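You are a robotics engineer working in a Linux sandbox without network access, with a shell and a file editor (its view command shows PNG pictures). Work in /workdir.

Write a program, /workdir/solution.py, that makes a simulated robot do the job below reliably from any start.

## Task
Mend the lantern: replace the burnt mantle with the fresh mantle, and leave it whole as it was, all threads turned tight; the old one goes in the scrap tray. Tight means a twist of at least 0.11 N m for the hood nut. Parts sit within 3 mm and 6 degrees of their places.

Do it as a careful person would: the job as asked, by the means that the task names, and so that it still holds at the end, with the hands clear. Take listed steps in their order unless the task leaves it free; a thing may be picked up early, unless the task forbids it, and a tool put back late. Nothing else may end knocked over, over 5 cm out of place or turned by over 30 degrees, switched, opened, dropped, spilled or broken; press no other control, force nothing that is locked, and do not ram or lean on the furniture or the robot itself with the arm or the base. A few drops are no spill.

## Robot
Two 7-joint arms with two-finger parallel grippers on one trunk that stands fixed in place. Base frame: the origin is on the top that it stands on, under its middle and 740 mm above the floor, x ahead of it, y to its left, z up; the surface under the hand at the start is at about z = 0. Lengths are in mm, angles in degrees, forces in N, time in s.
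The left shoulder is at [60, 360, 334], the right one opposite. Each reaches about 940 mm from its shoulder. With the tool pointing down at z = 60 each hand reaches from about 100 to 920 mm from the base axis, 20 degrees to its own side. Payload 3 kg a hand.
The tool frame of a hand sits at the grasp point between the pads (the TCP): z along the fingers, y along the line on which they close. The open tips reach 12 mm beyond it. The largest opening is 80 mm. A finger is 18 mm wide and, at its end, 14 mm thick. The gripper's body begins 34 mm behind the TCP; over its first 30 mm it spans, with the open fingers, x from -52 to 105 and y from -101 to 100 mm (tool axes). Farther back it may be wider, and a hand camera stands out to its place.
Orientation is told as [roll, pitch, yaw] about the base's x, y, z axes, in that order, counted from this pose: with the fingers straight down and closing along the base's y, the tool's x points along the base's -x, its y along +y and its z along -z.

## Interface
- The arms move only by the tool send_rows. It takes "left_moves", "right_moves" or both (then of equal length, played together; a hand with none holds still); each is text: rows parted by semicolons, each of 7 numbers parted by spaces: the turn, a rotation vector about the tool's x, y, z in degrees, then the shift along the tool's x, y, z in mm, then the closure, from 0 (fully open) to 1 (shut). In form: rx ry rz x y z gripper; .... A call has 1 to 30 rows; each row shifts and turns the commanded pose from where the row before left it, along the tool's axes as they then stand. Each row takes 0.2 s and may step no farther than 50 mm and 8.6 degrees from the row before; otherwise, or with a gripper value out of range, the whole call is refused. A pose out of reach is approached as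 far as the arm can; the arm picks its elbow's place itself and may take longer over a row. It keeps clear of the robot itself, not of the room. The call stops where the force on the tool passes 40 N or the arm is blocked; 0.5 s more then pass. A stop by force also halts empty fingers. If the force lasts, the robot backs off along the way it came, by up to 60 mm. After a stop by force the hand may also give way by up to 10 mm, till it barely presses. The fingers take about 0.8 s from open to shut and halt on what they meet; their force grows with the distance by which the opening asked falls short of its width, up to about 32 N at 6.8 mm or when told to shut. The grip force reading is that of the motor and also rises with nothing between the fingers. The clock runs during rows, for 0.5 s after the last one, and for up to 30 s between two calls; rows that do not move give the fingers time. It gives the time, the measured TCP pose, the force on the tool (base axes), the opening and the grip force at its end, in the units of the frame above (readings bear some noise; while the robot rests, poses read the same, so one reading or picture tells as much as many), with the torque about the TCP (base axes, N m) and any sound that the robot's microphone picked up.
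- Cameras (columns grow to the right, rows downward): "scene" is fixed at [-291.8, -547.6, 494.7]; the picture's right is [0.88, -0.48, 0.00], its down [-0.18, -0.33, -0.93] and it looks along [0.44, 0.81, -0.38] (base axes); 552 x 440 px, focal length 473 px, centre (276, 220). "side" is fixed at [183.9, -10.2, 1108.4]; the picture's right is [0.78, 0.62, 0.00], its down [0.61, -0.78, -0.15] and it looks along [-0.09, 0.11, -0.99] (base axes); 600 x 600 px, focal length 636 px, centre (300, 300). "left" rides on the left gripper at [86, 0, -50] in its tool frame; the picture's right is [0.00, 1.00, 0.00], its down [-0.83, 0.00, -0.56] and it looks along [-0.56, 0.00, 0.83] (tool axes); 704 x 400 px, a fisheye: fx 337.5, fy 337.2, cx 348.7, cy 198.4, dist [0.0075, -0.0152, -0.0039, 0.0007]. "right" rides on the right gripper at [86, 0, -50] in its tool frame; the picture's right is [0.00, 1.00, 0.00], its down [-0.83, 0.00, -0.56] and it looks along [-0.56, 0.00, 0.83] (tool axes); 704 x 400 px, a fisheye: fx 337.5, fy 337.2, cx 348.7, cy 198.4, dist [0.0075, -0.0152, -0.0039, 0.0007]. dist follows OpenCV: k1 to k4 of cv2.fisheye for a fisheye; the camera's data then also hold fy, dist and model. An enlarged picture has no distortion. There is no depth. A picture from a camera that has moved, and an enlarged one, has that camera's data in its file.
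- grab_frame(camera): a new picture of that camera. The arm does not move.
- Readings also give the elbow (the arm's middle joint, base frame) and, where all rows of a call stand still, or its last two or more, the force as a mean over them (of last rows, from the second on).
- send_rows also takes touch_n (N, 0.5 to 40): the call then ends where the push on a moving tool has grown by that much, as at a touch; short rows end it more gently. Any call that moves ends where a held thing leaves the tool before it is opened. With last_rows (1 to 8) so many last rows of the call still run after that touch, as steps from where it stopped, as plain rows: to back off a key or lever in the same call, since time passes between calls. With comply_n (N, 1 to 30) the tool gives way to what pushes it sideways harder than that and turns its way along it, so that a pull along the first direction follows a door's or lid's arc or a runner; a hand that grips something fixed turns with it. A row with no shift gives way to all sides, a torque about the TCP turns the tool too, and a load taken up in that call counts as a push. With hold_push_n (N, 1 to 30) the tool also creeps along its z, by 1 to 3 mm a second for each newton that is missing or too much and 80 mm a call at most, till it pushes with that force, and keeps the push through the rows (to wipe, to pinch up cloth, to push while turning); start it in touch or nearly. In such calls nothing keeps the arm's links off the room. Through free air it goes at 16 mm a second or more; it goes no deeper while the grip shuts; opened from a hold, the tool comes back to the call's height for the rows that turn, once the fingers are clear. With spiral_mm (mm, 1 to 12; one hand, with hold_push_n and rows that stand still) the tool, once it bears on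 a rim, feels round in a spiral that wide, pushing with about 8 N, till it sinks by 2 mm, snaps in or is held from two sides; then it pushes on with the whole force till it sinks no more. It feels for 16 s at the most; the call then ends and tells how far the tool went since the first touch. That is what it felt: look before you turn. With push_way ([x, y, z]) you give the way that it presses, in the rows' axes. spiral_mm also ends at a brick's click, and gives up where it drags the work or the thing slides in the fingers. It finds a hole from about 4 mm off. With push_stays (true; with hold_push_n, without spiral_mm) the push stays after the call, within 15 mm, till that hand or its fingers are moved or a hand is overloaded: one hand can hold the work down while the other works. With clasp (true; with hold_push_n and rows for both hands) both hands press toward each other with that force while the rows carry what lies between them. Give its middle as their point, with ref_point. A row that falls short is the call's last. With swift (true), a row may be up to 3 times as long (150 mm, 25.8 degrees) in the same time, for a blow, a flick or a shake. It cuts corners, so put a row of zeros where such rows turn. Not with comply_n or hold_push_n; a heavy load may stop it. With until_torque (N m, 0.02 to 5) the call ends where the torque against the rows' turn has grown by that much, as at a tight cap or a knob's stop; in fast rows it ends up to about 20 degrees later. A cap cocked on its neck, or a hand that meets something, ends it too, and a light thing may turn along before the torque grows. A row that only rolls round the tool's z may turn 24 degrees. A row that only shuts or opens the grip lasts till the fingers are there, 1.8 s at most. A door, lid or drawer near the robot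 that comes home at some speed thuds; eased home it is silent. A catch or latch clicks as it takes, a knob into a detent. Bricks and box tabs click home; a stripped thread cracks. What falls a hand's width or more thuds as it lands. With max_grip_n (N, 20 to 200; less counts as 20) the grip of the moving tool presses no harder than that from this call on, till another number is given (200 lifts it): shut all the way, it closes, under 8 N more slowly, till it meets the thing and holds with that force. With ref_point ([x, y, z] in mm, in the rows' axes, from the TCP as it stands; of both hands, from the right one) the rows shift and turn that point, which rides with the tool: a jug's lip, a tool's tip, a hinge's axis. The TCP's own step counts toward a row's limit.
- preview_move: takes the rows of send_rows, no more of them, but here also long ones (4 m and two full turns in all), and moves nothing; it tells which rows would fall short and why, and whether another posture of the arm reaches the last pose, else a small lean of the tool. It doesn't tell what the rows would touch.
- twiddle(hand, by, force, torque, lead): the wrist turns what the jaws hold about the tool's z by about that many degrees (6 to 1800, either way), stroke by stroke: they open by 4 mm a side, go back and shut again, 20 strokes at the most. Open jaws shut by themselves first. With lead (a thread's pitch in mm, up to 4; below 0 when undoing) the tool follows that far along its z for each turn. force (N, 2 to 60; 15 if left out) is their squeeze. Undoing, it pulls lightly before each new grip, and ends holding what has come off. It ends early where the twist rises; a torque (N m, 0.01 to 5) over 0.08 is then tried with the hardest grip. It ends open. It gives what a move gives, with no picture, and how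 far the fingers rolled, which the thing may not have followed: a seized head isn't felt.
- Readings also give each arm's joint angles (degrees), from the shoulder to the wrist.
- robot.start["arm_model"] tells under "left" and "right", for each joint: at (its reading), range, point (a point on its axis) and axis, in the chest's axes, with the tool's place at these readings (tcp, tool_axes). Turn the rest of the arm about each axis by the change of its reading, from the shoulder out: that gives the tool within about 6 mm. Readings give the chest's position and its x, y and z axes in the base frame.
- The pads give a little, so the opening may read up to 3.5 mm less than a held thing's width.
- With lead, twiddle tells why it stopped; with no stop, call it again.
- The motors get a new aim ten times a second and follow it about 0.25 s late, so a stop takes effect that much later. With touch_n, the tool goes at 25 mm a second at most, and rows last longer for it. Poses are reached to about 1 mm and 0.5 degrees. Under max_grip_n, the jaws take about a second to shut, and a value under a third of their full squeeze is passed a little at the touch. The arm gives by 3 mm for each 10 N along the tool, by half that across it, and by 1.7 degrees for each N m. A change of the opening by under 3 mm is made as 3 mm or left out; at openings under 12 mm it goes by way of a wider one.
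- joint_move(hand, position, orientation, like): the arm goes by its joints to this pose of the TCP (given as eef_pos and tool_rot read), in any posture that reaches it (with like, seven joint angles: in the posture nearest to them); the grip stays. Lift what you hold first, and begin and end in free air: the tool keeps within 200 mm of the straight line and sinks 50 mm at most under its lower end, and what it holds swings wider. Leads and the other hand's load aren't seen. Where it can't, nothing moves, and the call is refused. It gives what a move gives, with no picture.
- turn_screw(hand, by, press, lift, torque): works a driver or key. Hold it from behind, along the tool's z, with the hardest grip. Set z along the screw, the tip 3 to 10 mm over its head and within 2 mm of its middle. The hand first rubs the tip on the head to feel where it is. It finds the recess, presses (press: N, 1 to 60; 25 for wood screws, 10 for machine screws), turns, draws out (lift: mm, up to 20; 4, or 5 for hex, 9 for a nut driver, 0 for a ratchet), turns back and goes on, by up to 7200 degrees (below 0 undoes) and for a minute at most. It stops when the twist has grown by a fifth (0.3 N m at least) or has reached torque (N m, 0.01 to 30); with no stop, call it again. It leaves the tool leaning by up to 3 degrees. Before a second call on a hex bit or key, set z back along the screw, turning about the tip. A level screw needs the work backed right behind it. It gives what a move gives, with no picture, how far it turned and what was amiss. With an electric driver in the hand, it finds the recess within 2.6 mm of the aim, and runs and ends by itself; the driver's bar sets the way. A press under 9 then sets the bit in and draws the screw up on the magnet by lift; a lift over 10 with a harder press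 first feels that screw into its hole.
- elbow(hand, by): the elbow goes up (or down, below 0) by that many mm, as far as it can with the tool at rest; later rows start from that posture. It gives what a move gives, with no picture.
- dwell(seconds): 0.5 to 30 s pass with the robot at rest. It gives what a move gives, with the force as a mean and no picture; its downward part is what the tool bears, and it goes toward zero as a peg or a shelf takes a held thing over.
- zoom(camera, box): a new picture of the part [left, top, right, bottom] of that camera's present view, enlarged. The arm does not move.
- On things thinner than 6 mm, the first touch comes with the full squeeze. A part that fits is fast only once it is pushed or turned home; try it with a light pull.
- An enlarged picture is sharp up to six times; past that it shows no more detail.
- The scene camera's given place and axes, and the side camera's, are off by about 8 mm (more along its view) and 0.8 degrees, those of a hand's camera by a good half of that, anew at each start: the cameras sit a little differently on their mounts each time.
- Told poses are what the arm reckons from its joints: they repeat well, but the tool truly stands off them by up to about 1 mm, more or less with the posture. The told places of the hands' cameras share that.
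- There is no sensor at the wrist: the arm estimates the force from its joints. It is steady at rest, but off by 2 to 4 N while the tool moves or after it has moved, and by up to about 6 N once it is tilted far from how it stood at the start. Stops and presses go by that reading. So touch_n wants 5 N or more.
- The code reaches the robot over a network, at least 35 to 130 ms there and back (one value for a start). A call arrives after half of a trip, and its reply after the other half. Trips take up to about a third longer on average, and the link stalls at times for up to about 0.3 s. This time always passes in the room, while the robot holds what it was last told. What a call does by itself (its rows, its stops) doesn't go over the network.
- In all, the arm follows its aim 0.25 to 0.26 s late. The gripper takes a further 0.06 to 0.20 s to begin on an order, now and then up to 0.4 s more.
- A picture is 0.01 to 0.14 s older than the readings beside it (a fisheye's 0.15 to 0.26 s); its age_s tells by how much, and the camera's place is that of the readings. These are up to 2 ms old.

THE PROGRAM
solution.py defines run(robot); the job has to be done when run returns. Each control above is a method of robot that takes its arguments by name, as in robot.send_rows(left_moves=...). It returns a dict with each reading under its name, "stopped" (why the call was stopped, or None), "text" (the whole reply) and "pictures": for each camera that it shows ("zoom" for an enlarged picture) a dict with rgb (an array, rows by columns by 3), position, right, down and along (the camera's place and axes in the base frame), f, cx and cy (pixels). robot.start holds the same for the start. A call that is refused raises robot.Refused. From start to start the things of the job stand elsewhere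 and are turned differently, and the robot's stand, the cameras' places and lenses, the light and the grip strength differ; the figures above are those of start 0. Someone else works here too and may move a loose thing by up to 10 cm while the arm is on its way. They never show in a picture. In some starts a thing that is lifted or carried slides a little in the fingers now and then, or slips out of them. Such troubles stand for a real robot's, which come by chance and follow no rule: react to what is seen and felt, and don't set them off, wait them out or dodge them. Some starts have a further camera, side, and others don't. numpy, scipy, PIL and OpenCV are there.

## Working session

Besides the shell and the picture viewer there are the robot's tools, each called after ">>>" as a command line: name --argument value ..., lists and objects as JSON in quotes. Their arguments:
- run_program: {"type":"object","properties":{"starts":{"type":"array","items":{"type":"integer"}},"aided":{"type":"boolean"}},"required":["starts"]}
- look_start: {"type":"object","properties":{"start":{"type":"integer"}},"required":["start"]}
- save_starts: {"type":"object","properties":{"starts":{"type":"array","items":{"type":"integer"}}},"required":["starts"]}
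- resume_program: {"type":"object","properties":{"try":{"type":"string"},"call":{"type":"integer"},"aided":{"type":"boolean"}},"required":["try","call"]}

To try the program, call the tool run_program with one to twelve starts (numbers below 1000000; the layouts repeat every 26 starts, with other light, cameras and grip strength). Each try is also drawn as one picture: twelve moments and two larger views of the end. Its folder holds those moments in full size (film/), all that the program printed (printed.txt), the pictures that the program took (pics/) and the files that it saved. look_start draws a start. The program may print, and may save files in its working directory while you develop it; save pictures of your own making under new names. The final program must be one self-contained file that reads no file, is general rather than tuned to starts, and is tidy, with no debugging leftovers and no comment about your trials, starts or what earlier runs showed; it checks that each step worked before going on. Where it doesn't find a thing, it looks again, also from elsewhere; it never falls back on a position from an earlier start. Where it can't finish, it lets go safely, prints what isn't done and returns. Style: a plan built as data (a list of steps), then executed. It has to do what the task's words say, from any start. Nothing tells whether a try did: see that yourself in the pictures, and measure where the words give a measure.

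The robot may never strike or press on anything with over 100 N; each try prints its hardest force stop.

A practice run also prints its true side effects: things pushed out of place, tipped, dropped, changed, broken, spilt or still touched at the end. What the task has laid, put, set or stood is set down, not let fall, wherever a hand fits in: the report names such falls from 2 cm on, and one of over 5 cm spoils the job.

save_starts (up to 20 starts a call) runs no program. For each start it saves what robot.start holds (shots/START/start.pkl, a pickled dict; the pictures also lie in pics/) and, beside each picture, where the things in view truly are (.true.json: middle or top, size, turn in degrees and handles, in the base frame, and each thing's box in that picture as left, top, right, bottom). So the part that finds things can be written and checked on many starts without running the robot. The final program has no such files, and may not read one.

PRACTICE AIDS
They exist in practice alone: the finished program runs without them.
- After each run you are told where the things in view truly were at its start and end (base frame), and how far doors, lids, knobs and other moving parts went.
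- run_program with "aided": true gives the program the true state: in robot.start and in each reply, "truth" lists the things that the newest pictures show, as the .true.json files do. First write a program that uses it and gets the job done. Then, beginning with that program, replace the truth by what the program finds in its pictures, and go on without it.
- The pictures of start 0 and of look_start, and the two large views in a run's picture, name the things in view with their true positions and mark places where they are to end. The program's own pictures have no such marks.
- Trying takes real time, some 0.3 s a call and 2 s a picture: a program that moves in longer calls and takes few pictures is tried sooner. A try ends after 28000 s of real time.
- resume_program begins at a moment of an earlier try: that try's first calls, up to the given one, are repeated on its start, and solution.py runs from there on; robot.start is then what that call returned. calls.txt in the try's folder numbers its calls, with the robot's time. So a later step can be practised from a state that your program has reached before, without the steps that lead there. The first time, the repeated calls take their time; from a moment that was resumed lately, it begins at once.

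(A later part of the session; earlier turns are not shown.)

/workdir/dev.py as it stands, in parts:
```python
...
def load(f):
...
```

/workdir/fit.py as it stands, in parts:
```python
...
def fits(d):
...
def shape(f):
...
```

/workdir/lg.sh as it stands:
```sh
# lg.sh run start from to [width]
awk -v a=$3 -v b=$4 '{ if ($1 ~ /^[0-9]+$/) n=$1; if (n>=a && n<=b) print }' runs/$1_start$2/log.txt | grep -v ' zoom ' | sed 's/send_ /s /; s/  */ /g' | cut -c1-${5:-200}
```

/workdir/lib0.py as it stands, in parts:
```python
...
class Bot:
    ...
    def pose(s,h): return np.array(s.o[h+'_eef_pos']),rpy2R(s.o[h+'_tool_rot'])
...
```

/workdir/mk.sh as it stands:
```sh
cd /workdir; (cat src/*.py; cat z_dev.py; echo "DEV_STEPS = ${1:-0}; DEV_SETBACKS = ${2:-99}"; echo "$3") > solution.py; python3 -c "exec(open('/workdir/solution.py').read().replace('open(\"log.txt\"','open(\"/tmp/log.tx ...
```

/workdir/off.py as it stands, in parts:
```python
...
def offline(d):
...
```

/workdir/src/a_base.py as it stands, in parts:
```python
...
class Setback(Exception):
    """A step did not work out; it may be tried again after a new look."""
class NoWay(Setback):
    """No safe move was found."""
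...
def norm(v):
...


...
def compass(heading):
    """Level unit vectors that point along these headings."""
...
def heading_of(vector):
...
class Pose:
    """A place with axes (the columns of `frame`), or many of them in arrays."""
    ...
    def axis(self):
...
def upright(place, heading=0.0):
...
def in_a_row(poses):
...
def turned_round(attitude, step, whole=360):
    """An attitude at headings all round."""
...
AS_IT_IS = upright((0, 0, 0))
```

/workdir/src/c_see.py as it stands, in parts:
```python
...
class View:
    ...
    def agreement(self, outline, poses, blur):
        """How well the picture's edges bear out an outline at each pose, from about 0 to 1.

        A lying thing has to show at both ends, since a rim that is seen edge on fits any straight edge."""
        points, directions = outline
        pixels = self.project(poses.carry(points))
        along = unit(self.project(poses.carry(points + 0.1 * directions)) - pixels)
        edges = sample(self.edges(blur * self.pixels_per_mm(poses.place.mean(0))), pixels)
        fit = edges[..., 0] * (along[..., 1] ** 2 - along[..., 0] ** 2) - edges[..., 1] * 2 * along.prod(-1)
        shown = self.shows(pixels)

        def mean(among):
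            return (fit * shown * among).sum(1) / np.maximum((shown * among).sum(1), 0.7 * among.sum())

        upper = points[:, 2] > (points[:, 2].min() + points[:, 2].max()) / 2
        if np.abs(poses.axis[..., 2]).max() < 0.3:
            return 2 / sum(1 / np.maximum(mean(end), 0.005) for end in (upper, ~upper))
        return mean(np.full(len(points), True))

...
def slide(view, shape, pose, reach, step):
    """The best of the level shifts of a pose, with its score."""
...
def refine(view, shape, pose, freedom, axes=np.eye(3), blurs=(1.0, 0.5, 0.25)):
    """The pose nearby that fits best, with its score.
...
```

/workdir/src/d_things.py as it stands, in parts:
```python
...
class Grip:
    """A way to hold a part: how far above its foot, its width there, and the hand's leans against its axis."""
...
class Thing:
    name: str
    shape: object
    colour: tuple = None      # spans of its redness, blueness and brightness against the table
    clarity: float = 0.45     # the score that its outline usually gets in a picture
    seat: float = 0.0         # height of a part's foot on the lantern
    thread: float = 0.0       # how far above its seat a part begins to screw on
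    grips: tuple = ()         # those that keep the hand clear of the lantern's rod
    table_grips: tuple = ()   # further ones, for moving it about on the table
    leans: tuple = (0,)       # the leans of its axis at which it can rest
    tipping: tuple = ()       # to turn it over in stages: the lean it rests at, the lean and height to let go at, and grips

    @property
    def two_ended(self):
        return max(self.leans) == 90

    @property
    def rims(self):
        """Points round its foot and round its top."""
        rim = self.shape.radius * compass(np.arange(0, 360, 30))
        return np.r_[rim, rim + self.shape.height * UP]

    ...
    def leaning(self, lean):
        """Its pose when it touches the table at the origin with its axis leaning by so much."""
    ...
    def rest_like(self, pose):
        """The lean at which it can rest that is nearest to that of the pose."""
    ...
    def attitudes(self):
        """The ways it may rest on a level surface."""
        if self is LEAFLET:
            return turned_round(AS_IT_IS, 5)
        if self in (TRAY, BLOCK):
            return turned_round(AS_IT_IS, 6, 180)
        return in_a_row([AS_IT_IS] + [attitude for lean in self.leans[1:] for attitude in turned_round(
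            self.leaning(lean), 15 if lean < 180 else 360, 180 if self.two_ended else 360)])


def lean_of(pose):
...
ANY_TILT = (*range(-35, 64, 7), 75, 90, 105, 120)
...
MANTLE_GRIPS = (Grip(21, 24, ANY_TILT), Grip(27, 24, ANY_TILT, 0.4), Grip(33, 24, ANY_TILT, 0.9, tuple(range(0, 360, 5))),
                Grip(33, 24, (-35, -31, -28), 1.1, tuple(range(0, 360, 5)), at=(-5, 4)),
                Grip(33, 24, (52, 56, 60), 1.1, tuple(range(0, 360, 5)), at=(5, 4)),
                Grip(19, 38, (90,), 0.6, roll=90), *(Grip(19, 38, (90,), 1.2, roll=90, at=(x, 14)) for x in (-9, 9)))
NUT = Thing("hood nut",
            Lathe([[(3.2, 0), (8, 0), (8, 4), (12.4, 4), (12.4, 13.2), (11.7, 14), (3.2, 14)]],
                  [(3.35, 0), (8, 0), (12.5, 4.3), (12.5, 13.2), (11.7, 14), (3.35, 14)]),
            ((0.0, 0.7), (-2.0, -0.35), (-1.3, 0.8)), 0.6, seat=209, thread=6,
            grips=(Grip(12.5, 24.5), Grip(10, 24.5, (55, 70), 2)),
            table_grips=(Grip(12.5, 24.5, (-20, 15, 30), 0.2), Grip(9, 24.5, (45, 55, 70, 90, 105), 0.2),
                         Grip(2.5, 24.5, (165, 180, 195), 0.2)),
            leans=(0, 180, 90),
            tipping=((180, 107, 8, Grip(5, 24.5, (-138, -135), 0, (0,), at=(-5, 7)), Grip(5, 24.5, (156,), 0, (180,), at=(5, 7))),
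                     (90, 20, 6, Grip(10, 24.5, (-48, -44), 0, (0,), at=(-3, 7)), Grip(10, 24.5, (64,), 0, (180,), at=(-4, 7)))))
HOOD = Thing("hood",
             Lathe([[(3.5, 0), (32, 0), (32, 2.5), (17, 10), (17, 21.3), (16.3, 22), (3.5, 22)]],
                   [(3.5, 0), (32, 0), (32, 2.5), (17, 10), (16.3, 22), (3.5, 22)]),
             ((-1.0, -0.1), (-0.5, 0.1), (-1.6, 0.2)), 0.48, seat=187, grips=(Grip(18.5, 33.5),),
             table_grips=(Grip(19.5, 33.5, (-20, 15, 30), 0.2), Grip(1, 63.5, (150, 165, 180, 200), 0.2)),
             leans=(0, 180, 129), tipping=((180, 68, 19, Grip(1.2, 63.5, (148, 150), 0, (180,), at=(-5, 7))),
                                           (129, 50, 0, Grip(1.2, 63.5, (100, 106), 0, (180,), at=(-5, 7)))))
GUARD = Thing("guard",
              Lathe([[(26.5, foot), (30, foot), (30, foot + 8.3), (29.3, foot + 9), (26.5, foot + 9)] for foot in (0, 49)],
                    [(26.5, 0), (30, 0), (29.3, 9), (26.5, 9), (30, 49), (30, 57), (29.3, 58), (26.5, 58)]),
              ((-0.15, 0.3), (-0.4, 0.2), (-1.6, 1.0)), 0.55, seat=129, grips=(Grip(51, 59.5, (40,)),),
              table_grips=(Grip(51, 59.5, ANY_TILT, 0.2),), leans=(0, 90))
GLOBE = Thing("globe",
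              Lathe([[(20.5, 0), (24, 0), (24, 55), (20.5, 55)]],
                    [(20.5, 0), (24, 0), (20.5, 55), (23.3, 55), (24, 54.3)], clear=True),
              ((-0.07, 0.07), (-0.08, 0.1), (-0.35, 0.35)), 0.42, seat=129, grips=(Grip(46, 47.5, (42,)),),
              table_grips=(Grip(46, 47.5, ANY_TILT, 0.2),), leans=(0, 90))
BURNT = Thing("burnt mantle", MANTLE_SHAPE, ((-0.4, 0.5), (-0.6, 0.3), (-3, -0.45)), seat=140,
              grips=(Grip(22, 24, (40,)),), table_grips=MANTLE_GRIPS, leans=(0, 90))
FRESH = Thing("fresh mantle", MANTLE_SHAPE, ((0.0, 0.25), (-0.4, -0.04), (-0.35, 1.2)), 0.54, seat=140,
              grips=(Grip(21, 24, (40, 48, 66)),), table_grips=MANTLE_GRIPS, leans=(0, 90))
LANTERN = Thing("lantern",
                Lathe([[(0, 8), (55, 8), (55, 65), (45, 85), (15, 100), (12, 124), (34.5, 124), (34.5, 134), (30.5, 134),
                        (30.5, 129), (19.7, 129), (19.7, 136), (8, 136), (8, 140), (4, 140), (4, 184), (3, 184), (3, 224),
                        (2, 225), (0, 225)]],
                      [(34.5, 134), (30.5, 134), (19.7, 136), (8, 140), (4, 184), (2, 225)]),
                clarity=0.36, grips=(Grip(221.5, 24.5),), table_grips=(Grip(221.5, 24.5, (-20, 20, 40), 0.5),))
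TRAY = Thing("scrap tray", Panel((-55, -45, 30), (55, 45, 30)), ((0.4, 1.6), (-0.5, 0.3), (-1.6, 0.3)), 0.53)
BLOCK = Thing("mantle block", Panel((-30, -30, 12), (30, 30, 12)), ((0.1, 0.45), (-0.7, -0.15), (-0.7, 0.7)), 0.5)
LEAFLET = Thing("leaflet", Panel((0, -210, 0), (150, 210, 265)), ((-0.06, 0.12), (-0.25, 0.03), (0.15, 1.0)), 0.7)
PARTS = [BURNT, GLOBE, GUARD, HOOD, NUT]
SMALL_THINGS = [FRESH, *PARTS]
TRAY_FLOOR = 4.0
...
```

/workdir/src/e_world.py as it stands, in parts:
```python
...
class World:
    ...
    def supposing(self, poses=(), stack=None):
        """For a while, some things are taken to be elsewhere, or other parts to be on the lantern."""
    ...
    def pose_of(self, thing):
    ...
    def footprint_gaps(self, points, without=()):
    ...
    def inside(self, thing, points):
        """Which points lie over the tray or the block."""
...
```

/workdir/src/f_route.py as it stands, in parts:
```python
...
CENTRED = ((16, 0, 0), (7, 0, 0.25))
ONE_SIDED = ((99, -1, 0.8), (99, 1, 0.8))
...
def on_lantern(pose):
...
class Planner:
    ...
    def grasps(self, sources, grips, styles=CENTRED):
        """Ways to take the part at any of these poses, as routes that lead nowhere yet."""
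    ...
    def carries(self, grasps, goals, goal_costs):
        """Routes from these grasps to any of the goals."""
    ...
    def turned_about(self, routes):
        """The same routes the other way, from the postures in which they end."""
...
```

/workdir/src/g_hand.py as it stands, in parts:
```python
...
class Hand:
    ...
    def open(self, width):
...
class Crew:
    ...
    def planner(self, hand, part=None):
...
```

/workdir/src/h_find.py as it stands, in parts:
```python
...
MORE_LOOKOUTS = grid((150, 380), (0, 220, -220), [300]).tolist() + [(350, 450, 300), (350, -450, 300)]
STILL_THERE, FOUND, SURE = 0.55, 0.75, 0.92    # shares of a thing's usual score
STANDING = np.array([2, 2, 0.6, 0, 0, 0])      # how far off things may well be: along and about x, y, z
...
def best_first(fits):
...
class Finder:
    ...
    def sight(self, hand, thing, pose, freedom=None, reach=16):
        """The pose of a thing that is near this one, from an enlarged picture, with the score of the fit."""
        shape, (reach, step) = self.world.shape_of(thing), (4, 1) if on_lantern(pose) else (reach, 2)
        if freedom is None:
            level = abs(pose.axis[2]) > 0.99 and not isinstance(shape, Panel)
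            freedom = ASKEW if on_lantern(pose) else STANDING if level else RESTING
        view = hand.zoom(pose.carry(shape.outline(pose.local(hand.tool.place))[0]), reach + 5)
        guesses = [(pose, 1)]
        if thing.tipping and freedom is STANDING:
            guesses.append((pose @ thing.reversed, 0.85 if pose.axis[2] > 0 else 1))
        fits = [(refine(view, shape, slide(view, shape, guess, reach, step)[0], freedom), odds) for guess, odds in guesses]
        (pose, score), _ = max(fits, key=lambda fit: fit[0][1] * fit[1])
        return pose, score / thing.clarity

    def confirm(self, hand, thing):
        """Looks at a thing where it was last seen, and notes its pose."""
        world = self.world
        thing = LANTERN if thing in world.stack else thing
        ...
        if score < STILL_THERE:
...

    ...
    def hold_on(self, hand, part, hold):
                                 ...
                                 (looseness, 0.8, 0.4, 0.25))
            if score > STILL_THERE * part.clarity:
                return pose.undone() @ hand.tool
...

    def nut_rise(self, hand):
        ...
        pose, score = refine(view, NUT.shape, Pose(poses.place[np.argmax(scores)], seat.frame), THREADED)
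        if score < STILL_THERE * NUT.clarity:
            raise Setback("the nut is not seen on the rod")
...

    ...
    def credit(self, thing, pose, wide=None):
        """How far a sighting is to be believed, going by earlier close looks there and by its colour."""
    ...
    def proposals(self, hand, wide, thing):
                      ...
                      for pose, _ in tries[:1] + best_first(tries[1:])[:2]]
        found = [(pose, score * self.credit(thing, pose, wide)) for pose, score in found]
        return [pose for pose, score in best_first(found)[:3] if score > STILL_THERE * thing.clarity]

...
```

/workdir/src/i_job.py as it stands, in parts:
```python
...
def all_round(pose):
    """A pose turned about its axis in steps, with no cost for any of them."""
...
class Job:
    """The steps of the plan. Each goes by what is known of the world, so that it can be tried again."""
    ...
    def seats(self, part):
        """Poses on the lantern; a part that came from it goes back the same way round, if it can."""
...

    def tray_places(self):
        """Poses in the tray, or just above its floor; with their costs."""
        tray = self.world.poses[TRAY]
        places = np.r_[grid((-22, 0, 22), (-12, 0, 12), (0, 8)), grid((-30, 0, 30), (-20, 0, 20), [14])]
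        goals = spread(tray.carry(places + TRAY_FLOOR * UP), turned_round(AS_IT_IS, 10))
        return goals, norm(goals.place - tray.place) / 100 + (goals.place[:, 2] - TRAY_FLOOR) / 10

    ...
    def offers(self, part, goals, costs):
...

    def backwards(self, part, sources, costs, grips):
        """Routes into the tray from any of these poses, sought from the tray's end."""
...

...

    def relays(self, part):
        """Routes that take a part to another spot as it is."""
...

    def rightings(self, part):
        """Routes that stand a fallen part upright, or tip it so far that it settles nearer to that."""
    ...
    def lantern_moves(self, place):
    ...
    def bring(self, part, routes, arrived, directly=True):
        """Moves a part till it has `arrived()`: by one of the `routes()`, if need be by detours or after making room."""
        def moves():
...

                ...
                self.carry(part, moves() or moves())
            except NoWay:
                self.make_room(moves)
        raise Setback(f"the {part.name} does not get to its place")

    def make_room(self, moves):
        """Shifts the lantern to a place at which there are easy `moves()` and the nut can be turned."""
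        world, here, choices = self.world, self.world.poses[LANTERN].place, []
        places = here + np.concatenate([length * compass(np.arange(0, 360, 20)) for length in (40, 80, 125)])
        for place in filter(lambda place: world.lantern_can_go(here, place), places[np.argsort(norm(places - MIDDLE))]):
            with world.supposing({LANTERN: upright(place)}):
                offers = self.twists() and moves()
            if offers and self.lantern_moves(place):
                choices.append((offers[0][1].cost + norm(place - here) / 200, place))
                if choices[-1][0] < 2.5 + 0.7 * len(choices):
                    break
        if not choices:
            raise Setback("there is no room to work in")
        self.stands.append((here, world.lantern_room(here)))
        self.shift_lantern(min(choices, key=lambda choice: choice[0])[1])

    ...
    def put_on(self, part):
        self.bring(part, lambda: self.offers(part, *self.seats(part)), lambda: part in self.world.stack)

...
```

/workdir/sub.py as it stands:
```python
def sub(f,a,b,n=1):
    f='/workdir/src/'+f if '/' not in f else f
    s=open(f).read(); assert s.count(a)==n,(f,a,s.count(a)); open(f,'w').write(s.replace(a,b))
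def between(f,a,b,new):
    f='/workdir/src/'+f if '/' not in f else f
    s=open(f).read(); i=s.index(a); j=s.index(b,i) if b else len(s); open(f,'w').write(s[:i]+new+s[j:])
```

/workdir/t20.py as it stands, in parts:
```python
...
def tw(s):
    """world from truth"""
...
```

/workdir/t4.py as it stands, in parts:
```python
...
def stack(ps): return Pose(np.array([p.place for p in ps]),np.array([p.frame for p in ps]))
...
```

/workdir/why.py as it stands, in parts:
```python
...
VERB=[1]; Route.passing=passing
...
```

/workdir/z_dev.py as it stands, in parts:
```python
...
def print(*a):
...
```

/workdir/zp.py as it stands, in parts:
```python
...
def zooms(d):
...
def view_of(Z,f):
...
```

```bash
cd /workdir; cat > t60.py <<'E'
from zp import *
import time
PROPPED=np.array([4,4,8,10,10,0])
for s in (39,41,46,33,42,25,32):
    d=f'runs/039_start{s}'; D=pickle.load(open(d+'/fits.pkl','rb')); Z=zooms(d); tr={}
    for f in D['fits']: tr.update(f['truth'])
    T=tr['lantern hood']; c=np.array(T['centre']); done=set()
    fs=[f for f in D['fits'] if f['thing']=='hood' and not f['args'] and f['pose'][0][2]<100]
    print(s,c,T['tilt'],len(fs))
    by={}
    for f in fs: by.setdefault(f['n'],[]).append(f)
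    k=0
    for n,g in by.items():
        near=[f for f in g if norm((f['pose'][0]+f['pose'][1][:,2]*11-c)[:2])<30]
        if not near or k>=4: continue
        k+=1; out=[]
        for f in near[:3]:
            v=view_of(Z,f); t0=time.time(); p,sc=refine(v,HOOD.shape,Pose(*f['pose']),PROPPED,blurs=(3,1.5,.7,.25))
            out.append('l%.0f %.2f -> l%.0f %.2f e%.1f'%(lean_of(Pose(*f['pose'])),f['score'],lean_of(p),sc,norm(p.place+p.axis*11-c)))
        print('   ',n,'prop' if f['freedom'][0]>2.1 else 'sight','d%.0f'%norm(f['camera'][0]-c),' | '.join(out))
E
OMP_NUM_THREADS=1 python3 t60.py
```

```text
39 [350.  26.  18.] 14 983
    310 sight d339 l180 0.13 -> l158 0.17 e28.3
    313 prop d339 l0 0.13 -> l11 0.15 e27.2
    314 prop d339 l129 0.19 -> l144 0.20 e21.4 | l129 0.22 -> l140 0.23 e24.8
    315 prop d339 l0 0.34 -> l14 0.58 e3.3 | l129 0.33 -> l140 0.50 e18.3 | l129 0.35 -> l140 0.50 e18.2
41 [ 324. -101.   18.] 13 751
    304 sight d344 l0 0.16 -> l13 0.54 e2.5 | l180 0.22 -> l174 0.52 e19.8
    305 prop d344 l0 0.34 -> l13 0.49 e1.8 | l129 0.24 -> l158 0.31 e13.6 | l129 0.28 -> l144 0.23 e8.5
    307 prop d344 l0 0.10 -> l12 0.12 e19.4 | l129 0.23 -> l129 0.17 e22.3 | l129 0.23 -> l130 0.19 e26.6
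    308 sight d344 l0 0.26 -> l12 0.56 e1.7 | l180 0.25 -> l175 0.54 e19.5
46 [323. -42.  20.] 17 670
    317 sight d341 l0 0.19 -> l18 0.62 e1.5 | l180 0.27 -> l175 0.64 e19.4
    318 prop d341 l0 0.33 -> l18 0.55 e1.7 | l180 0.45 -> l172 0.40 e7.1 | l129 0.32 -> l127 0.28 e18.2
    319 prop d341 l0 0.04 -> l7 0.08 e18.1 | l129 0.21 -> l132 0.19 e23.0 | l129 0.19 -> l133 0.15 e18.7
    320 sight d341 l180 0.27 -> l176 0.64 e19.1 | l0 0.27 -> l18 0.62 e1.8
33 [404. -32.  19.] 16 638
    330 sight d351 l0 0.08 -> l4 0.07 e31.6 | l180 0.09 -> l170 0.13 e14.1
    332 prop d351 l0 0.34 -> l16 0.51 e0.8 | l129 0.24 -> l127 0.25 e31.5 | l129 0.27 -> l124 0.25 e12.9
    333 prop d351 l0 0.07 -> l25 0.10 e24.5
    334 sight d351 l0 0.21 -> l15 0.55 e0.7 | l180 0.28 -> l167 0.35 e9.4
42 [317. -44.  25.] 0 2
    423 sight d340 l0 0.18 -> l1 0.61 e1.1 | l180 0.51 -> l179 0.57 e19.6
25 [275.  -5.  25.] 0 2
    302 sight d344 l0 0.22 -> l1 0.63 e2.9 | l180 0.58 -> l172 0.64 e20.3
32 [307. -46.  18.] 147 11
    308 sight d341 l0 0.15 -> l9 0.34 e13.8 | l180 0.38 -> l172 0.47 e9.0
    309 prop d341 l0 0.23 -> l9 0.38 e14.4 | l180 0.55 -> l173 0.52 e8.9 | l129 0.34 -> l148 0.71 e3.6
    311 sight d341 l180 0.38 -> l172 0.45 e9.8 | l0 0.15 -> l9 0.35 e13.3
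    312 sight d341 l129 0.23 -> l148 0.78 e3.1
```

```bash
cd /workdir; cp -r src src_bak039; cat > e.py <<'E'
from sub import *
sub('c_see.py','''        if np.abs(poses.axis[..., 2]).max() < 0.3:''','''        if abs(poses.axis[..., 2].mean()) < 0.55:''')
sub('d_things.py','''    colour: tuple = None      # spans of its redness, blueness and brightness against the table
    clarity: float = 0.45     # the score that its outline usually gets in a picture
''','''    colour: tuple             # spans of its redness, blueness and brightness against the table
    leans: dict               # the leans of its axis at which it can rest, with the score that its outline then usually gets
''')
sub('d_things.py','''    leans: tuple = (0,)       # the leans of its axis at which it can rest
''','')
sub('d_things.py','''    @property
    def attitudes(self):''','''    def merit(self, pose, score):
        """A score as a share of the usual one."""
        return score / self.leans[self.rest_like(pose)]

    @property
    def attitudes(self):''')
sub('d_things.py','''for lean in self.leans[1:] for attitude''','''for lean in self.leans if lean for attitude''')
sub('d_things.py','''(-1.3, 0.8)), 0.6, seat=209''','''(-1.3, 0.8)), {0: 0.6, 180: 0.6, 90: 0.55}, seat=209''')
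sub('d_things.py','''            leans=(0, 180, 90),
''','')
sub('d_things.py','''(-1.6, 0.2)), 0.48, seat=187, grips=(Grip(18.5, 33.5),),
''','''(-1.6, 0.2)), {0: 0.48, 180: 0.6, 129: 0.55}, seat=187,
             grips=(Grip(18.5, 33.5),),
''')
sub('d_things.py','''             leans=(0, 180, 129), tipping=((180, 68, 19, Grip(1.2, 63.5, (148, 150), 0, (180,), at=(-5, 7))),
                                           (129, 50''','''             tipping=((180, 68, 19, Grip(1.2, 63.5, (148, 150), 0, (180,), at=(-5, 7))),
                      (129, 50''')
sub('d_things.py','''(-1.6, 1.0)), 0.55, seat=129, grips=(Grip(51, 59.5, (40,)),),
              table_grips=(Grip(51, 59.5, ANY_TILT, 0.2),), leans=(0, 90))''','''(-1.6, 1.0)), {0: 0.55, 90: 0.34}, seat=129,
              grips=(Grip(51, 59.5, (40,)),), table_grips=(Grip(51, 59.5, ANY_TILT, 0.2),))''')
sub('d_things.py','''(-0.35, 0.35)), 0.42, seat=129, grips=(Grip(46, 47.5, (42,)),),
              table_grips=(Grip(46, 47.5, ANY_TILT, 0.2),), leans=(0, 90))''','''(-0.35, 0.35)), {0: 0.42, 90: 0.27}, seat=129,
              grips=(Grip(46, 47.5, (42,)),), table_grips=(Grip(46, 47.5, ANY_TILT, 0.2),))''')
sub('d_things.py','''(-3, -0.45)), seat=140,''','''(-3, -0.45)), {0: 0.45, 90: 0.42}, seat=140,''')
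sub('d_things.py','''(-0.35, 1.2)), 0.54, seat=140,''','''(-0.35, 1.2)), {0: 0.54, 90: 0.46}, seat=140,''')
sub('d_things.py',''', table_grips=MANTLE_GRIPS, leans=(0, 90))''',''', table_grips=MANTLE_GRIPS)''',2)
sub('d_things.py','''clarity=0.36, grips''','''None, {0: 0.36}, grips''')
sub('d_things.py','''0.3)), 0.53)''','''0.3)), {0: 0.53})''')
sub('d_things.py','''0.7)), 0.5)''','''0.7)), {0: 0.5})''')
sub('d_things.py','''1.0)), 0.7)''','''1.0)), {0: 0.7})''')
sub('h_find.py','''HELD = ''','''PROPPED = np.array([2, 2, 8, 10, 10, 0])       # so much more, for a part that rests on something else
HELD = ''')
between('h_find.py','''        guesses = [(pose, 1)]
''','''    def confirm(''','''        loose = thing in SMALL_THINGS and not on_lantern(pose)
        guesses = [pose, pose @ thing.reversed] if loose and thing.tipping and abs(pose.axis[2]) > 0.85 else [pose]

        def fit(guess, odds, *arguments, **options):
            found, score = refine(view, shape, guess, *arguments, **options)
            return found, odds * thing.merit(found, score)

        fits = [fit(slide(view, shape, guess, reach, step)[0], 1 if guess is pose else 0.9, freedom) for guess in guesses]
        if loose and best_first(fits)[0][1] < 1:
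            fits += [fit(guess, 0.85, freedom + PROPPED, blurs=(3, 1.5, 0.7, 0.25)) for guess, _ in fits]
        return best_first(fits)[0]

''')
sub('h_find.py','''if score > STILL_THERE * part.clarity:''','''if part.merit(pose, score) > STILL_THERE:''')
sub('h_find.py','''if score < STILL_THERE * NUT.clarity:''','''if NUT.merit(pose, score) < STILL_THERE:''')
sub('h_find.py','''        found = [(pose, score * self.credit(thing, pose, wide)) for pose, score in found]
        return [pose for pose, score in best_first(found)[:3] if score > STILL_THERE * thing.clarity]''','''        found = [(pose, thing.merit(pose, score) * self.credit(thing, pose, wide)) for pose, score in found]
        return [pose for pose, score in best_first(found)[:3] if score > WORTH_A_LOOK]''')
sub('h_find.py','''STILL_THERE, FOUND, SURE = 0.55, 0.75, 0.92    # shares of a thing's usual score''','''WORTH_A_LOOK, STILL_THERE, FOUND, SURE = 0.45, 0.55, 0.75, 0.92    # shares of a thing's usual score''')
E
python3 e.py; grep -n clarity src/*.py; cat why.py; cat t33.py
```

```text
from off import *
_p=Route.passing
def passing(self,rooms):
    out=_p(self,rooms)
    if VERB[0]: print('     %d->%d'%(len(self.cost),len(out.cost)),'ok by column',(rooms>ROOM_AT_WORK[:rooms.shape[1]]).sum(0).tolist(),end=';')
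    return out
VERB=[1]; Route.passing=passing
def near(P,q):
    a=P.arm; B=a.balls(q[None])[0]; H=a.tool(q[None])[0].carry(HAND_POINTS); out=[]
    for i,s in enumerate(P.solids):
        g=s.gaps(B)-a.ball_size; j=g.argmin() if 0 else np.flatnonzero(a.ball_link>1)[g[a.ball_link>1].argmin()]; at=getattr(s,'pose',AS_IT_IS).place.round().astype(int).tolist()
        out+=[(round(g[j]),'ball%d/l%d'%(j,a.ball_link[j]),i,at),(round(s.gaps(H).min()),'hand',i,at)]
    own=(3,5,6,7,8) if a.name=='left' else (4,9,10,11,12)
    return sorted(o for o in out if not(o[2] in own and o[1].endswith('l2')))[:3]
from t20 import *
def sim(s,seed=0):
    job=tw(s); w=job.world; w.random=np.random.default_rng(seed); log=[]; t=time.time()
    job.finder.need=lambda p:None
    def carry(part,offers):
        if not offers: raise NoWay('x')
        h,r=offers[0]; log.append('%s:%s%.1f'%(part.name[:5],h.name[0],r.cost)+('/o80' if r.opening>79 else '')+('' if on_lantern(r.goal) else '>%d,%d'%tuple(r.goal.place[:2])))
        w.stack.pop(part,None); w.poses.pop(part,None)
        if on_lantern(r.goal): w.stack[part]=part.seat
        else: w.poses[part]=r.goal
    def shift(pl):
        of=job.lantern_moves(pl)
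        if not of: raise NoWay('x')
        log.append('SHIFT%d,%d'%tuple((pl-w.poses[LANTERN].place)[:2])); w.poses[LANTERN]=upright(pl)
    job.carry,job.shift_lantern=carry,shift
    try:
        for what,step,*a in PLAN[5:-1]:
            if step in(Job.unscrew,Job.tighten): log.append('tw'+best(job.twists())); continue
            step(job,*a)
            if step is Job.clear_way:
                log.append('[%.0fs]'%(time.time()-t))
                if SHORT: break
    except Setback as e: log.append('FAIL '+str(e))
    print(s,' '.join(log),'%.0fs'%(time.time()-t),flush=True)
SHORT=int(sys.argv[1])
for s in sys.argv[2:]: sim(int(s)%26,int(s)//26)
```

```bash
cd /workdir; python3 - <<'E'
from sub import *
sub('h_find.py','1 if guess is pose else 0.9, freedom) for guess in guesses]','odds, freedom)\n                for guess, odds in zip(guesses, (1, 0.85 if pose.axis[2] > 0 else 1))]')
E
cat t20.py | head -30; cat > t61.py <<'E'
from why import *
VERB[0]=0
for s in (32,25):
    job,D=offline(f'runs/039_start{s}'); w=job.world
    print(s,{t.name:(p.place.round().tolist(),round(lean_of(p)),round(heading_of(p.axis))) for t,p in w.poses.items()},w.stack.values())
    t=time.time(); a=job.offers(FRESH,*job.seats(FRESH)); print('direct',len(a),time.time()-t)
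    a=job.rightings(FRESH); print('right',len(a),time.time()-t)
    a=job.relays(FRESH); print('relays',len(a),time.time()-t)
    for h in job.crew.hands:
        P=job.crew.planner(h,FRESH); src=w.poses[FRESH]; S=in_a_row([src,src@FRESH.reversed])
        g=P.grasps(S,FRESH.grips); g2=P.grasps(S,FRESH.grips+FRESH.table_grips,CENTRED+ONE_SIDED); print(h.name,len(g.cost),len(g2.cost))
E
OMP_NUM_THREADS=1 python3 t61.py; ./lg.sh 039 32 399 440 170 | tail -30
```

```text
from why import *
import sys
VERB[0]=0
def tw(s):
    """world from truth"""
    T=layout(s); r=R(); r.start=pickle.load(open(f'shots/{s}/start.pkl','rb')); job=Job(r); w=job.world; F=frame(s)
    w.poses[LANTERN]=upright(F.place); t=T['scrap tray inside']; w.poses[TRAY]=upright(np.array(t.get('top') or t['centre'])*[1,1,0],t['yaw'])
    b=T.get('mantle block'); w.poses[BLOCK]=upright(np.array(b['centre'])*[1,1,0],b['yaw']) if b else F@upright((-10,200,0))
    m=T['fresh mantle']; c=np.array(m['centre'],float)
    w.poses[FRESH]=upright(c-19*UP) if m.get('tilt',0)<45 else upright(c*[1,1,0],m['yaw']+90)@FRESH.leaning(90)
    f=T.get('leaflet'); lf=upright(np.array(f['centre'])*[1,1,0],f['yaw']+90) if f else F@upright((300,300,0))
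    w.poses[LEAFLET]=lf@upright((-101,0,0)); w.hedge=[Solid(F@upright((1362,0,0)),0,3000,(1000,3000))]
    loc=F.local(MAP_CELLS); bare=(loc[...,0]<520)&(loc[...,0]>-290)&(np.abs(loc[...,1])<630)&(w.footprint_gaps(MAP_CELLS)>10)
    w.chart(bare|(norm(MAP_CELLS-F.place)<125)); w.uncharted.aside[:]=999; job.crew.choose_rests()
    for h in job.crew.hands: h.calibrated=True; h.readings[h.name+'_joint angles']=h.arm.rest
    return job
def best(of): return ' '.join('%s%.1f'%(n[0],min(r.cost for h,r in of if h.name==n)) for n in('left','right') if any(h.name==n for h,r in of)) or '--'
if __name__=='__main__':
  for s in map(int,sys.argv[1:]):
    job=tw(s); w=job.world; t=time.time(); nut=in_a_row([w.pose_of(NUT)])
    o=[best(job.crew.offers(lambda p:p.twists(p.grasps(nut,NUT.tilts)),NUT))]
    w.stack={BURNT:140}; o.append(best(job.offers(BURNT,*job.tray_places(BURNT)))); w.stack={}
    o.append(best(job.offers(FRESH,*job.seats(FRESH))))
    if o[-1]=='--': o.append(best(job.offers(FRESH,*job.spots(FRESH,w.poses[FRESH]))))
    print(s,[int(h.arm.tall[0]-h.arm.rest[0]+.5) for h in job.crew.hands],'twist|scrap|fresh|relay',' | '.join(o),'%.0fs'%(time.time()-t),flush=True)
32 {'lantern': ([240.0, -148.0, 0.0], 0, 0), 'leaflet': ([458.0, -1.0, 3.0], 0, 0), 'scrap tray': ([244.0, -404.0, -1.0], 0, 0), 'mantle block': ([232.0, 51.0, 2.0], 0, 0), 'hood nut': ([314.0, -67.0, -0.0], 0, 0), 'hood': ([307.0, -38.0, 22.0], 180, 179), 'guard': ([335.0, -229.0, -2.0], 0, 0), 'globe': ([350.0, 60.0, -1.0], 0, 0), 'burnt mantle': ([252.0, -398.0, 2.0], 0, 0), 'fresh mantle': ([263.0, -17.0, 12.0], 90, -105)} dict_values([])
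direct 0 0.1505129337310791
right 0 0.8839471340179443
relays 0 1.5579438209533691
left 0 0
right 0 0
25 {'lantern': ([162.0, -99.0, -0.0], 0, 0), 'scrap tray': ([166.0, 86.0, -1.0], 0, 0), 'mantle block': ([294.0, -228.0, -1.0], 0, 0), 'hood nut': ([275.0, -7.0, -0.0], 0, 0), 'hood': ([273.0, -2.0, 18.0], 180, -90), 'guard': ([244.0, 161.0, -1.0], 0, 0), 'globe': ([351.0, 90.0, 1.0], 0, 0), 'burnt mantle': ([147.0, 91.0, 2.0], 0, 0), 'fresh mantle': ([251.0, -126.0, 12.0], 90, -95)} dict_values([])
direct 0 0.1468498706817627
right 0 2.891096591949463
relays 12 7.533586740493774
left 0 120
right 0 118
399 left s t596 r1 (266.7,-9.2,177.3) h179 t40 F (0.2,1.8,-0.8) M (-0.47,0.23,-0.06) w0.0 q (48,9,1,133,30,71,30) 
## INJECTED drop of fresh mantle (266.7,-9.2,177.3)
## [399 t596 r16] setback: injected drop
400 left s t598 r1 (266.7,-9.2,177.3) h179 t40 F (0.3,1.8,-0.7) M (-0.47,0.23,-0.06) w11.8 q (48,9,1,133,30,71,30) 
401 left s t602 r18 {'touch_n': 7} (295.3,-9.7,211.4) h179 t40 F (3.2,-1.9,-2.2) M (-0.17,0.61,-0.32) w11.8 q (47,8,-0,128,28,77,31) 
402 left joint t603 r1 (266.4,-9.4,270.2) h140 t34 F (2.9,-1.1,-0.4) M (-0.12,0.51,-0.08) w11.8 q (51,3,6,122,9,88,13) 
 route left of 12 cost 0.12 src (267,-9,270) goal (267,-9,270) open 80 h140 t34 lift 0.0
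403 left grab_frame 
 fit 404 fresh mantle foot (260.6,-21.0,0.1) ax (0.00,0.00,1.00) yaw0 moved (-0.1,-1.8,0.1) score 0.07 ERR (0.6,17.0,7.1) tilt90
 fit 416 fresh mantle foot (264.3,-17.2,11.2) ax (-0.25,-0.97,0.00) yaw75 moved (0.1,-0.3,-1.1) score 0.38 ERR (-0.6,2.4,-0.8) tilt90
 fit 417 fresh mantle foot (191.5,-230.8,12.5) ax (-0.98,0.18,0.00) yaw-10 moved (1.0,0.6,-0.0) score 0.33 ERR (-78.2,171.5,-10.5) tilt0
 fit 418 fresh mantle foot (336.3,21.4,12.9) ax (-0.40,-0.92,0.00) yaw66 moved (0.8,-0.2,-0.1) score 0.32 ERR (68.7,42.0,0.9) tilt90
419 left joint t613 r1 (229.4,0.3,440.4) h165 t30 F (1.1,-1.4,-3.0) M (-0.04,0.31,-0.36) w11.8 q (53,-15,1,118,19,100,39) 
 route left of 12 cost 0.12 src (230,0,440) goal (230,0,440) open 80 h165 t30 lift 0.0
420 left grab_frame 
 fit 421 fresh mantle foot (256.4,-20.3,0.0) ax (0.00,0.00,1.00) yaw0 moved (-0.3,-1.1,0.0) score 0.09 ERR (-3.6,17.7,7.0) tilt90
 fit 439 fresh mantle foot (262.6,-16.8,12.1) ax (-0.26,-0.97,0.00) yaw75 moved (-0.2,0.1,-0.4) score 0.52 ERR (-2.3,2.9,0.1) tilt90
## [439 t613 r18] setback: there is no room to work in
## [439 t613 r18] setback: there is no room to work in
## [439 t613 r18] setback: there is no room to work in
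## [439 t613 r18] setback: there is no room to work in
## [439 t613 r18] setback: there is no room to work in
440 left joint t645 r1 (116.2,73.6,465.3) h152 t38 F (3.6,-1.5,1.1) M (-0.08,0.45,-0.04) w11.8 q (27,-29,36,120,14,122,36) 
```

```bash
cd /workdir; cat > e.py <<'E'
from sub import *
between('i_job.py','''    def backwards(self''','''    def relays(self''','''    def backwards(self, part, sources, costs, goals, grips):
        """Routes from any of the sources to a few of the goals, sought from the goals' end."""
        goals = goals[self.world.random.choice(len(goals.place), 4)]
        return self.crew.offers(lambda planner: planner.turned_about(
            planner.carries(planner.grasps(goals, grips), sources, costs)), part)

    def stagings(self, part, goals, grips):
        """Routes to a spot from which one of the goals can be reached."""
        spots = self.spots(part, part.rest_like(self.world.pose_of(part)))
        for _ in range(4):
            for _, route in self.backwards(part, *spots, goals, grips)[:1]:
                if offers := self.offers(part, *all_round(route.source)):
                    return offers
        return []

    def scrappings(self, part):
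        """Routes into the tray, or at least nearer to it."""
        source, grips = self.world.pose_of(part), part.grips if part in self.world.stack else part.table_grips
        goals, costs = self.tray_places()
        offers = self.offers(part, goals, costs)
        for _ in range(4):
            offers = offers or self.backwards(part, *all_round(source), goals, grips)
        return offers or self.stagings(part, goals, part.table_grips)

    def fittings(self, part):
        """Routes onto the lantern, or at least nearer to it."""
        goals, costs = self.seats(part)
        return (self.offers(part, goals, costs) or self.offers(part, goals, costs) or self.rightings(part)
                or self.stagings(part, goals[:1], part.grips))

''')
sub('i_job.py','''self.bring(part, lambda: self.offers(part, *self.seats(part)), lambda''','''self.bring(part, lambda: self.fittings(part), lambda''')
sub('i_job.py','''            except NoWay:
                self.make_room(moves)
        raise Setback(f"the {part.name} does not get to its place")
''','''            except NoWay:
                if not self.clear_round(part, moves):
                    self.make_room(moves)
        raise Setback(f"the {part.name} does not get to its place")

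    def clear_round(self, part, moves):
        """Takes a loose part away from beside another, if that stands in the way of its `moves()`; tells whether it did."""
        world, place = self.world, self.world.pose_of(part).place
        near = [other for other in SMALL_THINGS if other is not part and other in world.poses
                and norm(world.poses[other].place - place) < 150 and not world.inside(TRAY, world.poses[other].place)]
        with world.supposing(dict.fromkeys(near, AS_IT_IS)):
            helps = near and moves()
        for other in sorted(near, key=lambda other: norm(world.poses[other].place - place)) if helps else ():
            goals, costs = self.spots(other, other.rest_like(world.poses[other]))
            if offers := self.offers(other, goals, costs + 5 * (norm(goals.place - place) < 170)):
                self.carry(other, offers)
                return True
        return False
''')
E
python3 e.py; cat > t62.py <<'E'
from why import *
VERB[0]=0
def play(job,step,*a):
    w=job.world; log=[]; t=time.time(); job.finder.need=lambda p:None
    def carry(part,offers):
        if not offers: raise NoWay('x')
        h,r=offers[0]; log.append('%s:%s%.1f'%(part.name[:5],h.name[0],r.cost)+('/o80' if r.opening>79 else '')+('' if on_lantern(r.goal) else '>%d,%d/l%d'%(*r.goal.place[:2],lean_of(r.goal))))
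        w.stack.pop(part,None); w.poses.pop(part,None)
        if on_lantern(r.goal): w.stack[part]=part.seat
        elif abs(lean_of(r.goal)-part.rest_like(r.goal))>3: w.poses[part]=upright(r.goal.place*[1,1,0],heading_of(r.goal.axis)+180)@part.leaning(part.rest_like(r.goal))
        else: w.poses[part]=r.goal
    def shift(pl):
        of=job.lantern_moves(pl)
        if not of: raise NoWay('x')
        log.append('SHIFT%d,%d'%tuple((pl-w.poses[LANTERN].place)[:2])); w.poses[LANTERN]=upright(pl)
    job.carry,job.shift_lantern=carry,shift
    try: step(job,*a)
    except Setback as e: log.append('FAIL '+str(e))
    return ' '.join(log)+' %.0fs'%(time.time()-t)
if __name__=='__main__':
  for s in (32,25):
    job,D=offline(f'runs/039_start{s}')
    for p in (FRESH,GLOBE,GUARD,HOOD): print(s,play(job,Job.put_on,p),flush=True)
E
OMP_NUM_THREADS=1 python3 t62.py; ./lg.sh 039 33 100 116 190
```

```text
32 hood:r5.2/o80>110,120/l180 fresh:l5.6 67s
32 globe:l2.5 3s
32 guard:l2.1 3s
32 hood:l9.1>339,120/l68 hood:r2.4/o80>252,205/l129 hood:r2.8/o80>345,37/l50 hood:l2.8 28s
25 FAIL there is no room to work in 317s
25 globe:l2.3 3s
25 guard:r2.0 3s
25 hood:l2.7/o80>350,90/l180 hood:r7.6/o80>350,-49/l68 hood:r3.6/o80>350,98/l50 hood:l2.6 25s
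100 right s t195 r6 (285.0,70.2,291.5) h280 t0 F (0.3,0.0,0.1) M (0.09,-0.31,-0.19) w40.6 q (45,-8,17,134,3,54,-40) 
 fit 101 lantern foot (285.0,71.5,0.8) ax (0.00,0.00,1.00) yaw0 moved (-0.6,-0.8,0.8) score 0.40 
102 right joint t211 r1 (166.6,113.4,290.9) h295 t0 F (0.5,0.8,0.0) M (-0.27,0.10,-0.15) w40.6 q (59,-8,18,134,3,54,-40) 
103 right joint t213 r1 (109.0,163.0,84.7) h332 t21 F (0.3,1.1,-0.9) M (0.07,-0.13,-0.26) w40.6 q (66,22,17,134,38,22,-106) 
104 right s t214 r1 (109.0,163.0,84.9) h332 t21 F (0.2,1.2,-0.8) M (0.06,-0.14,-0.27) w40.6 q (66,22,17,134,38,22,-106) 
105 right preview_move every row is in reach
 route right of 1 cost 2.79 src (87,175,-1) goal (200,240,0) open 40 h332 t21 lift 70.0
 fit 106 fresh mantle foot (89.2,175.0,-0.6) ax (0.00,0.00,1.00) yaw2 moved (-0.2,0.3,0.2) score 0.59 ERR (-0.8,1.0,-0.6) tilt0
107 right s t215 r1 (111.0,163.3,84.8) h332 t21 F (-0.7,1.4,0.1) M (0.05,-0.28,-0.28) w40.6 q (66,22,17,134,38,22,-106) 
108 right s t218 r14 {'touch_n': 8} (91.1,174.0,24.1) h333 t21 F (0.3,-0.3,-0.9) M (0.18,-0.02,-0.29) w40.6 q (66,33,19,130,38,15,-107) 
109 right s t220 r1 {'max_grip_n': 20} (91.1,174.0,24.1) h333 t21 F (0.1,-0.1,-0.7) M (0.15,-0.05,-0.28) w23.8 q (66,33,19,130,38,15,-107) 
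110 right s t221 r6 (90.7,174.1,72.7) h332 t21 F (-0.2,1.7,-0.5) M (-0.19,-0.14,0.02) w3.9 q (68,25,17,132,38,20,-104) stopped in row 5 (right hand): the held thing left the tool; the comman
## [110 t221 r6] setback: the right arm stopped: stopped in row 5 (right hand): the held thing left the tool; the commanded pose is now the measured one
111 right s t222 r1 (90.6,173.9,72.6) h332 t21 F (0.1,1.7,-0.9) M (-0.12,-0.06,-0.03) w16.0 q (68,25,17,132,38,20,-104) 
112 right s t227 r19 {'touch_n': 7} (105.4,166.2,114.9) h332 t21 F (-1.3,1.1,0.2) M (0.03,-0.30,-0.25) w16.0 q (67,18,16,134,36,26,-103) 
113 right joint t231 r1 (189.9,150.2,257.5) h280 t0 F (0.3,-0.3,0.2) M (-0.05,0.04,-0.13) w16.0 q (55,2,21,128,-1,50,-24) 
114 right joint t233 r1 (329.8,-221.2,439.5) h180 t22 F (-0.2,0.9,0.2) M (-0.14,-0.11,-0.14) w16.0 q (20,-33,1,132,9,101,21) 
115 right joint t235 r1 (269.6,31.9,364.6) h165 t27 F (-0.4,0.0,-0.2) M (0.08,-0.01,-0.22) w16.0 q (50,-18,1,134,30,70,52) 
116 right joint t236 r1 (90.4,173.8,270.4) h140 t34 F (-1.0,0.0,-0.5) M (0.08,-0.05,-0.38) w16.0 q (75,-3,6,136,50,38,83) 
 route right of 12 cost 0.40 src (91,174,270) goal (91,174,270) open 80 h140 t34 lift 0.0
```

```bash
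cd /workdir; cat > e.py <<'E'
from sub import *
sub('i_job.py','''        goals = goals[self.world.random.choice(len(goals.place), 4)]
''','''        goals = goals[self.world.random.permutation(len(goals.place))[:72]]
        grips = [replace(grip, headings=(0, 180)) for grip in grips]
''')
sub('i_job.py','self.stagings(part, goals[:1], part.grips)','self.stagings(part, goals, part.grips)')
sub('i_job.py','''    def tray_places(self):
        """Poses in the tray, or just above its floor; with their costs."""
        tray = self.world.poses[TRAY]
''','''    def tray_places(self, part):
        """Poses in the tray, or just above its floor, for a part as it stands or lies; with their costs."""
        tray, attitude = self.world.poses[TRAY], part.leaning(part.rest_like(self.world.pose_of(part)))
''')
sub('i_job.py','''turned_round(AS_IT_IS, 10))
        return goals, norm(goals.place - tray.place) / 100 + (goals.place[:, 2] - TRAY_FLOOR) / 10''','''turned_round(attitude, 10))
        return goals, np.repeat(norm(places) / 100 + places[:, 2] / 10, 36)''')
sub('i_job.py','self.tray_places()','self.tray_places(part)')
E
python3 e.py; cat > t63.py <<'E'
from t62 import *
from t20 import tw
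# a part lies at a random spot between the lantern and its destination, in mid-job
def trial(s,part,seed):
    job=tw(s); w=job.world; rng=np.random.default_rng(seed); w.random=rng
    play(job,Job.clear_way)
    for p in (NUT,HOOD,GUARD,GLOBE): play(job,Job.take_off,p)
    if part is not BURNT: play(job,Job.scrap,BURNT)
    if part in (GUARD,GLOBE): play(job,Job.put_on,FRESH)
    if part is GUARD: play(job,Job.put_on,GLOBE)
    base=dict(w.poses),dict(w.stack)
    for k in range(3):
        w.poses,w.stack=dict(base[0]),dict(base[1]); w.stack.pop(part,None); w.poses.pop(part,None)
        while 1:
            pl=w.poses[LANTERN].place+rng.uniform(70,220)*compass(rng.uniform(0,360))
            if w.footprint_gaps(pl)>part.shape.radius*1.3-25*(norm(pl-w.poses[LANTERN].place)<125) and pl[0]>120 and norm(pl-w.poses[LANTERN].place)>60+part.shape.radius: break
        w.poses[part]=upright(pl,rng.uniform(0,360))@part.leaning(90)
        print(s,part.name,'L',w.poses[LANTERN].place.round()[:2],'at',pl.round()[:2],'h%.0f'%heading_of(w.poses[part].axis),play(job,Job.scrap if part is BURNT else Job.put_on,part),flush=True)
if __name__=='__main__':
  if sys.argv[1]=='x':
    job,D=offline(f'runs/039_start25'); print(play(job,Job.put_on,FRESH))
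  else:
    for s in sys.argv[2:]: trial(int(s),globals()[sys.argv[1]],int(s))
E
export OMP_NUM_THREADS=1; (timeout 560 python3 t63.py x; timeout 400 python3 t63.py FRESH 1 5 ) > /tmp/a.txt 2>&1 & timeout 560 python3 t63.py BURNT 0 3 7 > /tmp/b.txt 2>&1; wait; cat /tmp/a.txt /tmp/b.txt
```

```text
Traceback (most recent call last):
  File "/workdir/t63.py", line 20, in <module>
    if sys.argv[1]=='x':
       ^^^
NameError: name 'sys' is not defined. Did you forget to import 'sys'?
Traceback (most recent call last):
  File "/workdir/t63.py", line 20, in <module>
    if sys.argv[1]=='x':
       ^^^
NameError: name 'sys' is not defined. Did you forget to import 'sys'?
Traceback (most recent call last):
  File "/workdir/t63.py", line 20, in <module>
    if sys.argv[1]=='x':
       ^^^
NameError: name 'sys' is not defined. Did you forget to import 'sys'?
```

```bash
cd /workdir; sed -i '1i import sys' t63.py; export OMP_NUM_THREADS=1; (timeout 160 python3 t63.py x; timeout 400 python3 t63.py FRESH 1 5 ) > /tmp/a.txt 2>&1 & timeout 560 python3 t63.py BURNT 0 3 7 > /tmp/b.txt 2>&1; wait; cat /tmp/a.txt /tmp/b.txt
```

```text
fresh:l3.5>350,-109/l89 fresh:l3.9 10s
1 fresh mantle L [190.  50.] at [324.  77.] h-120 fresh:l4.0 1s
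1 fresh mantle L [190.  50.] at [324. -91.] h-39 fresh:r3.2>333,219/l89 fresh:r4.0 10s
1 fresh mantle L [190.  50.] at [341. 106.] h-177 fresh:l5.5 1s
5 fresh mantle L [ 160. -100.] at [ 151. -182.] h62 FAIL there is no room to work in 183s
5 fresh mantle L [ 160. -100.] at [217.  57.] h164 fresh:l6.7>320,-229/l89 fresh:l4.0 12s
0 burnt mantle L [190.  50.] at [227. 115.] h104 SHIFT-20,-34 burnt:l5.5>190,-121/l89 300s
0 burnt mantle L [190.  50.] at [174. -55.] h-37 SHIFT6,39 burnt:l4.3>169,-127/l89 203s
```

```bash
cd /workdir; ./mk.sh 0 6
```

```text
ok
```

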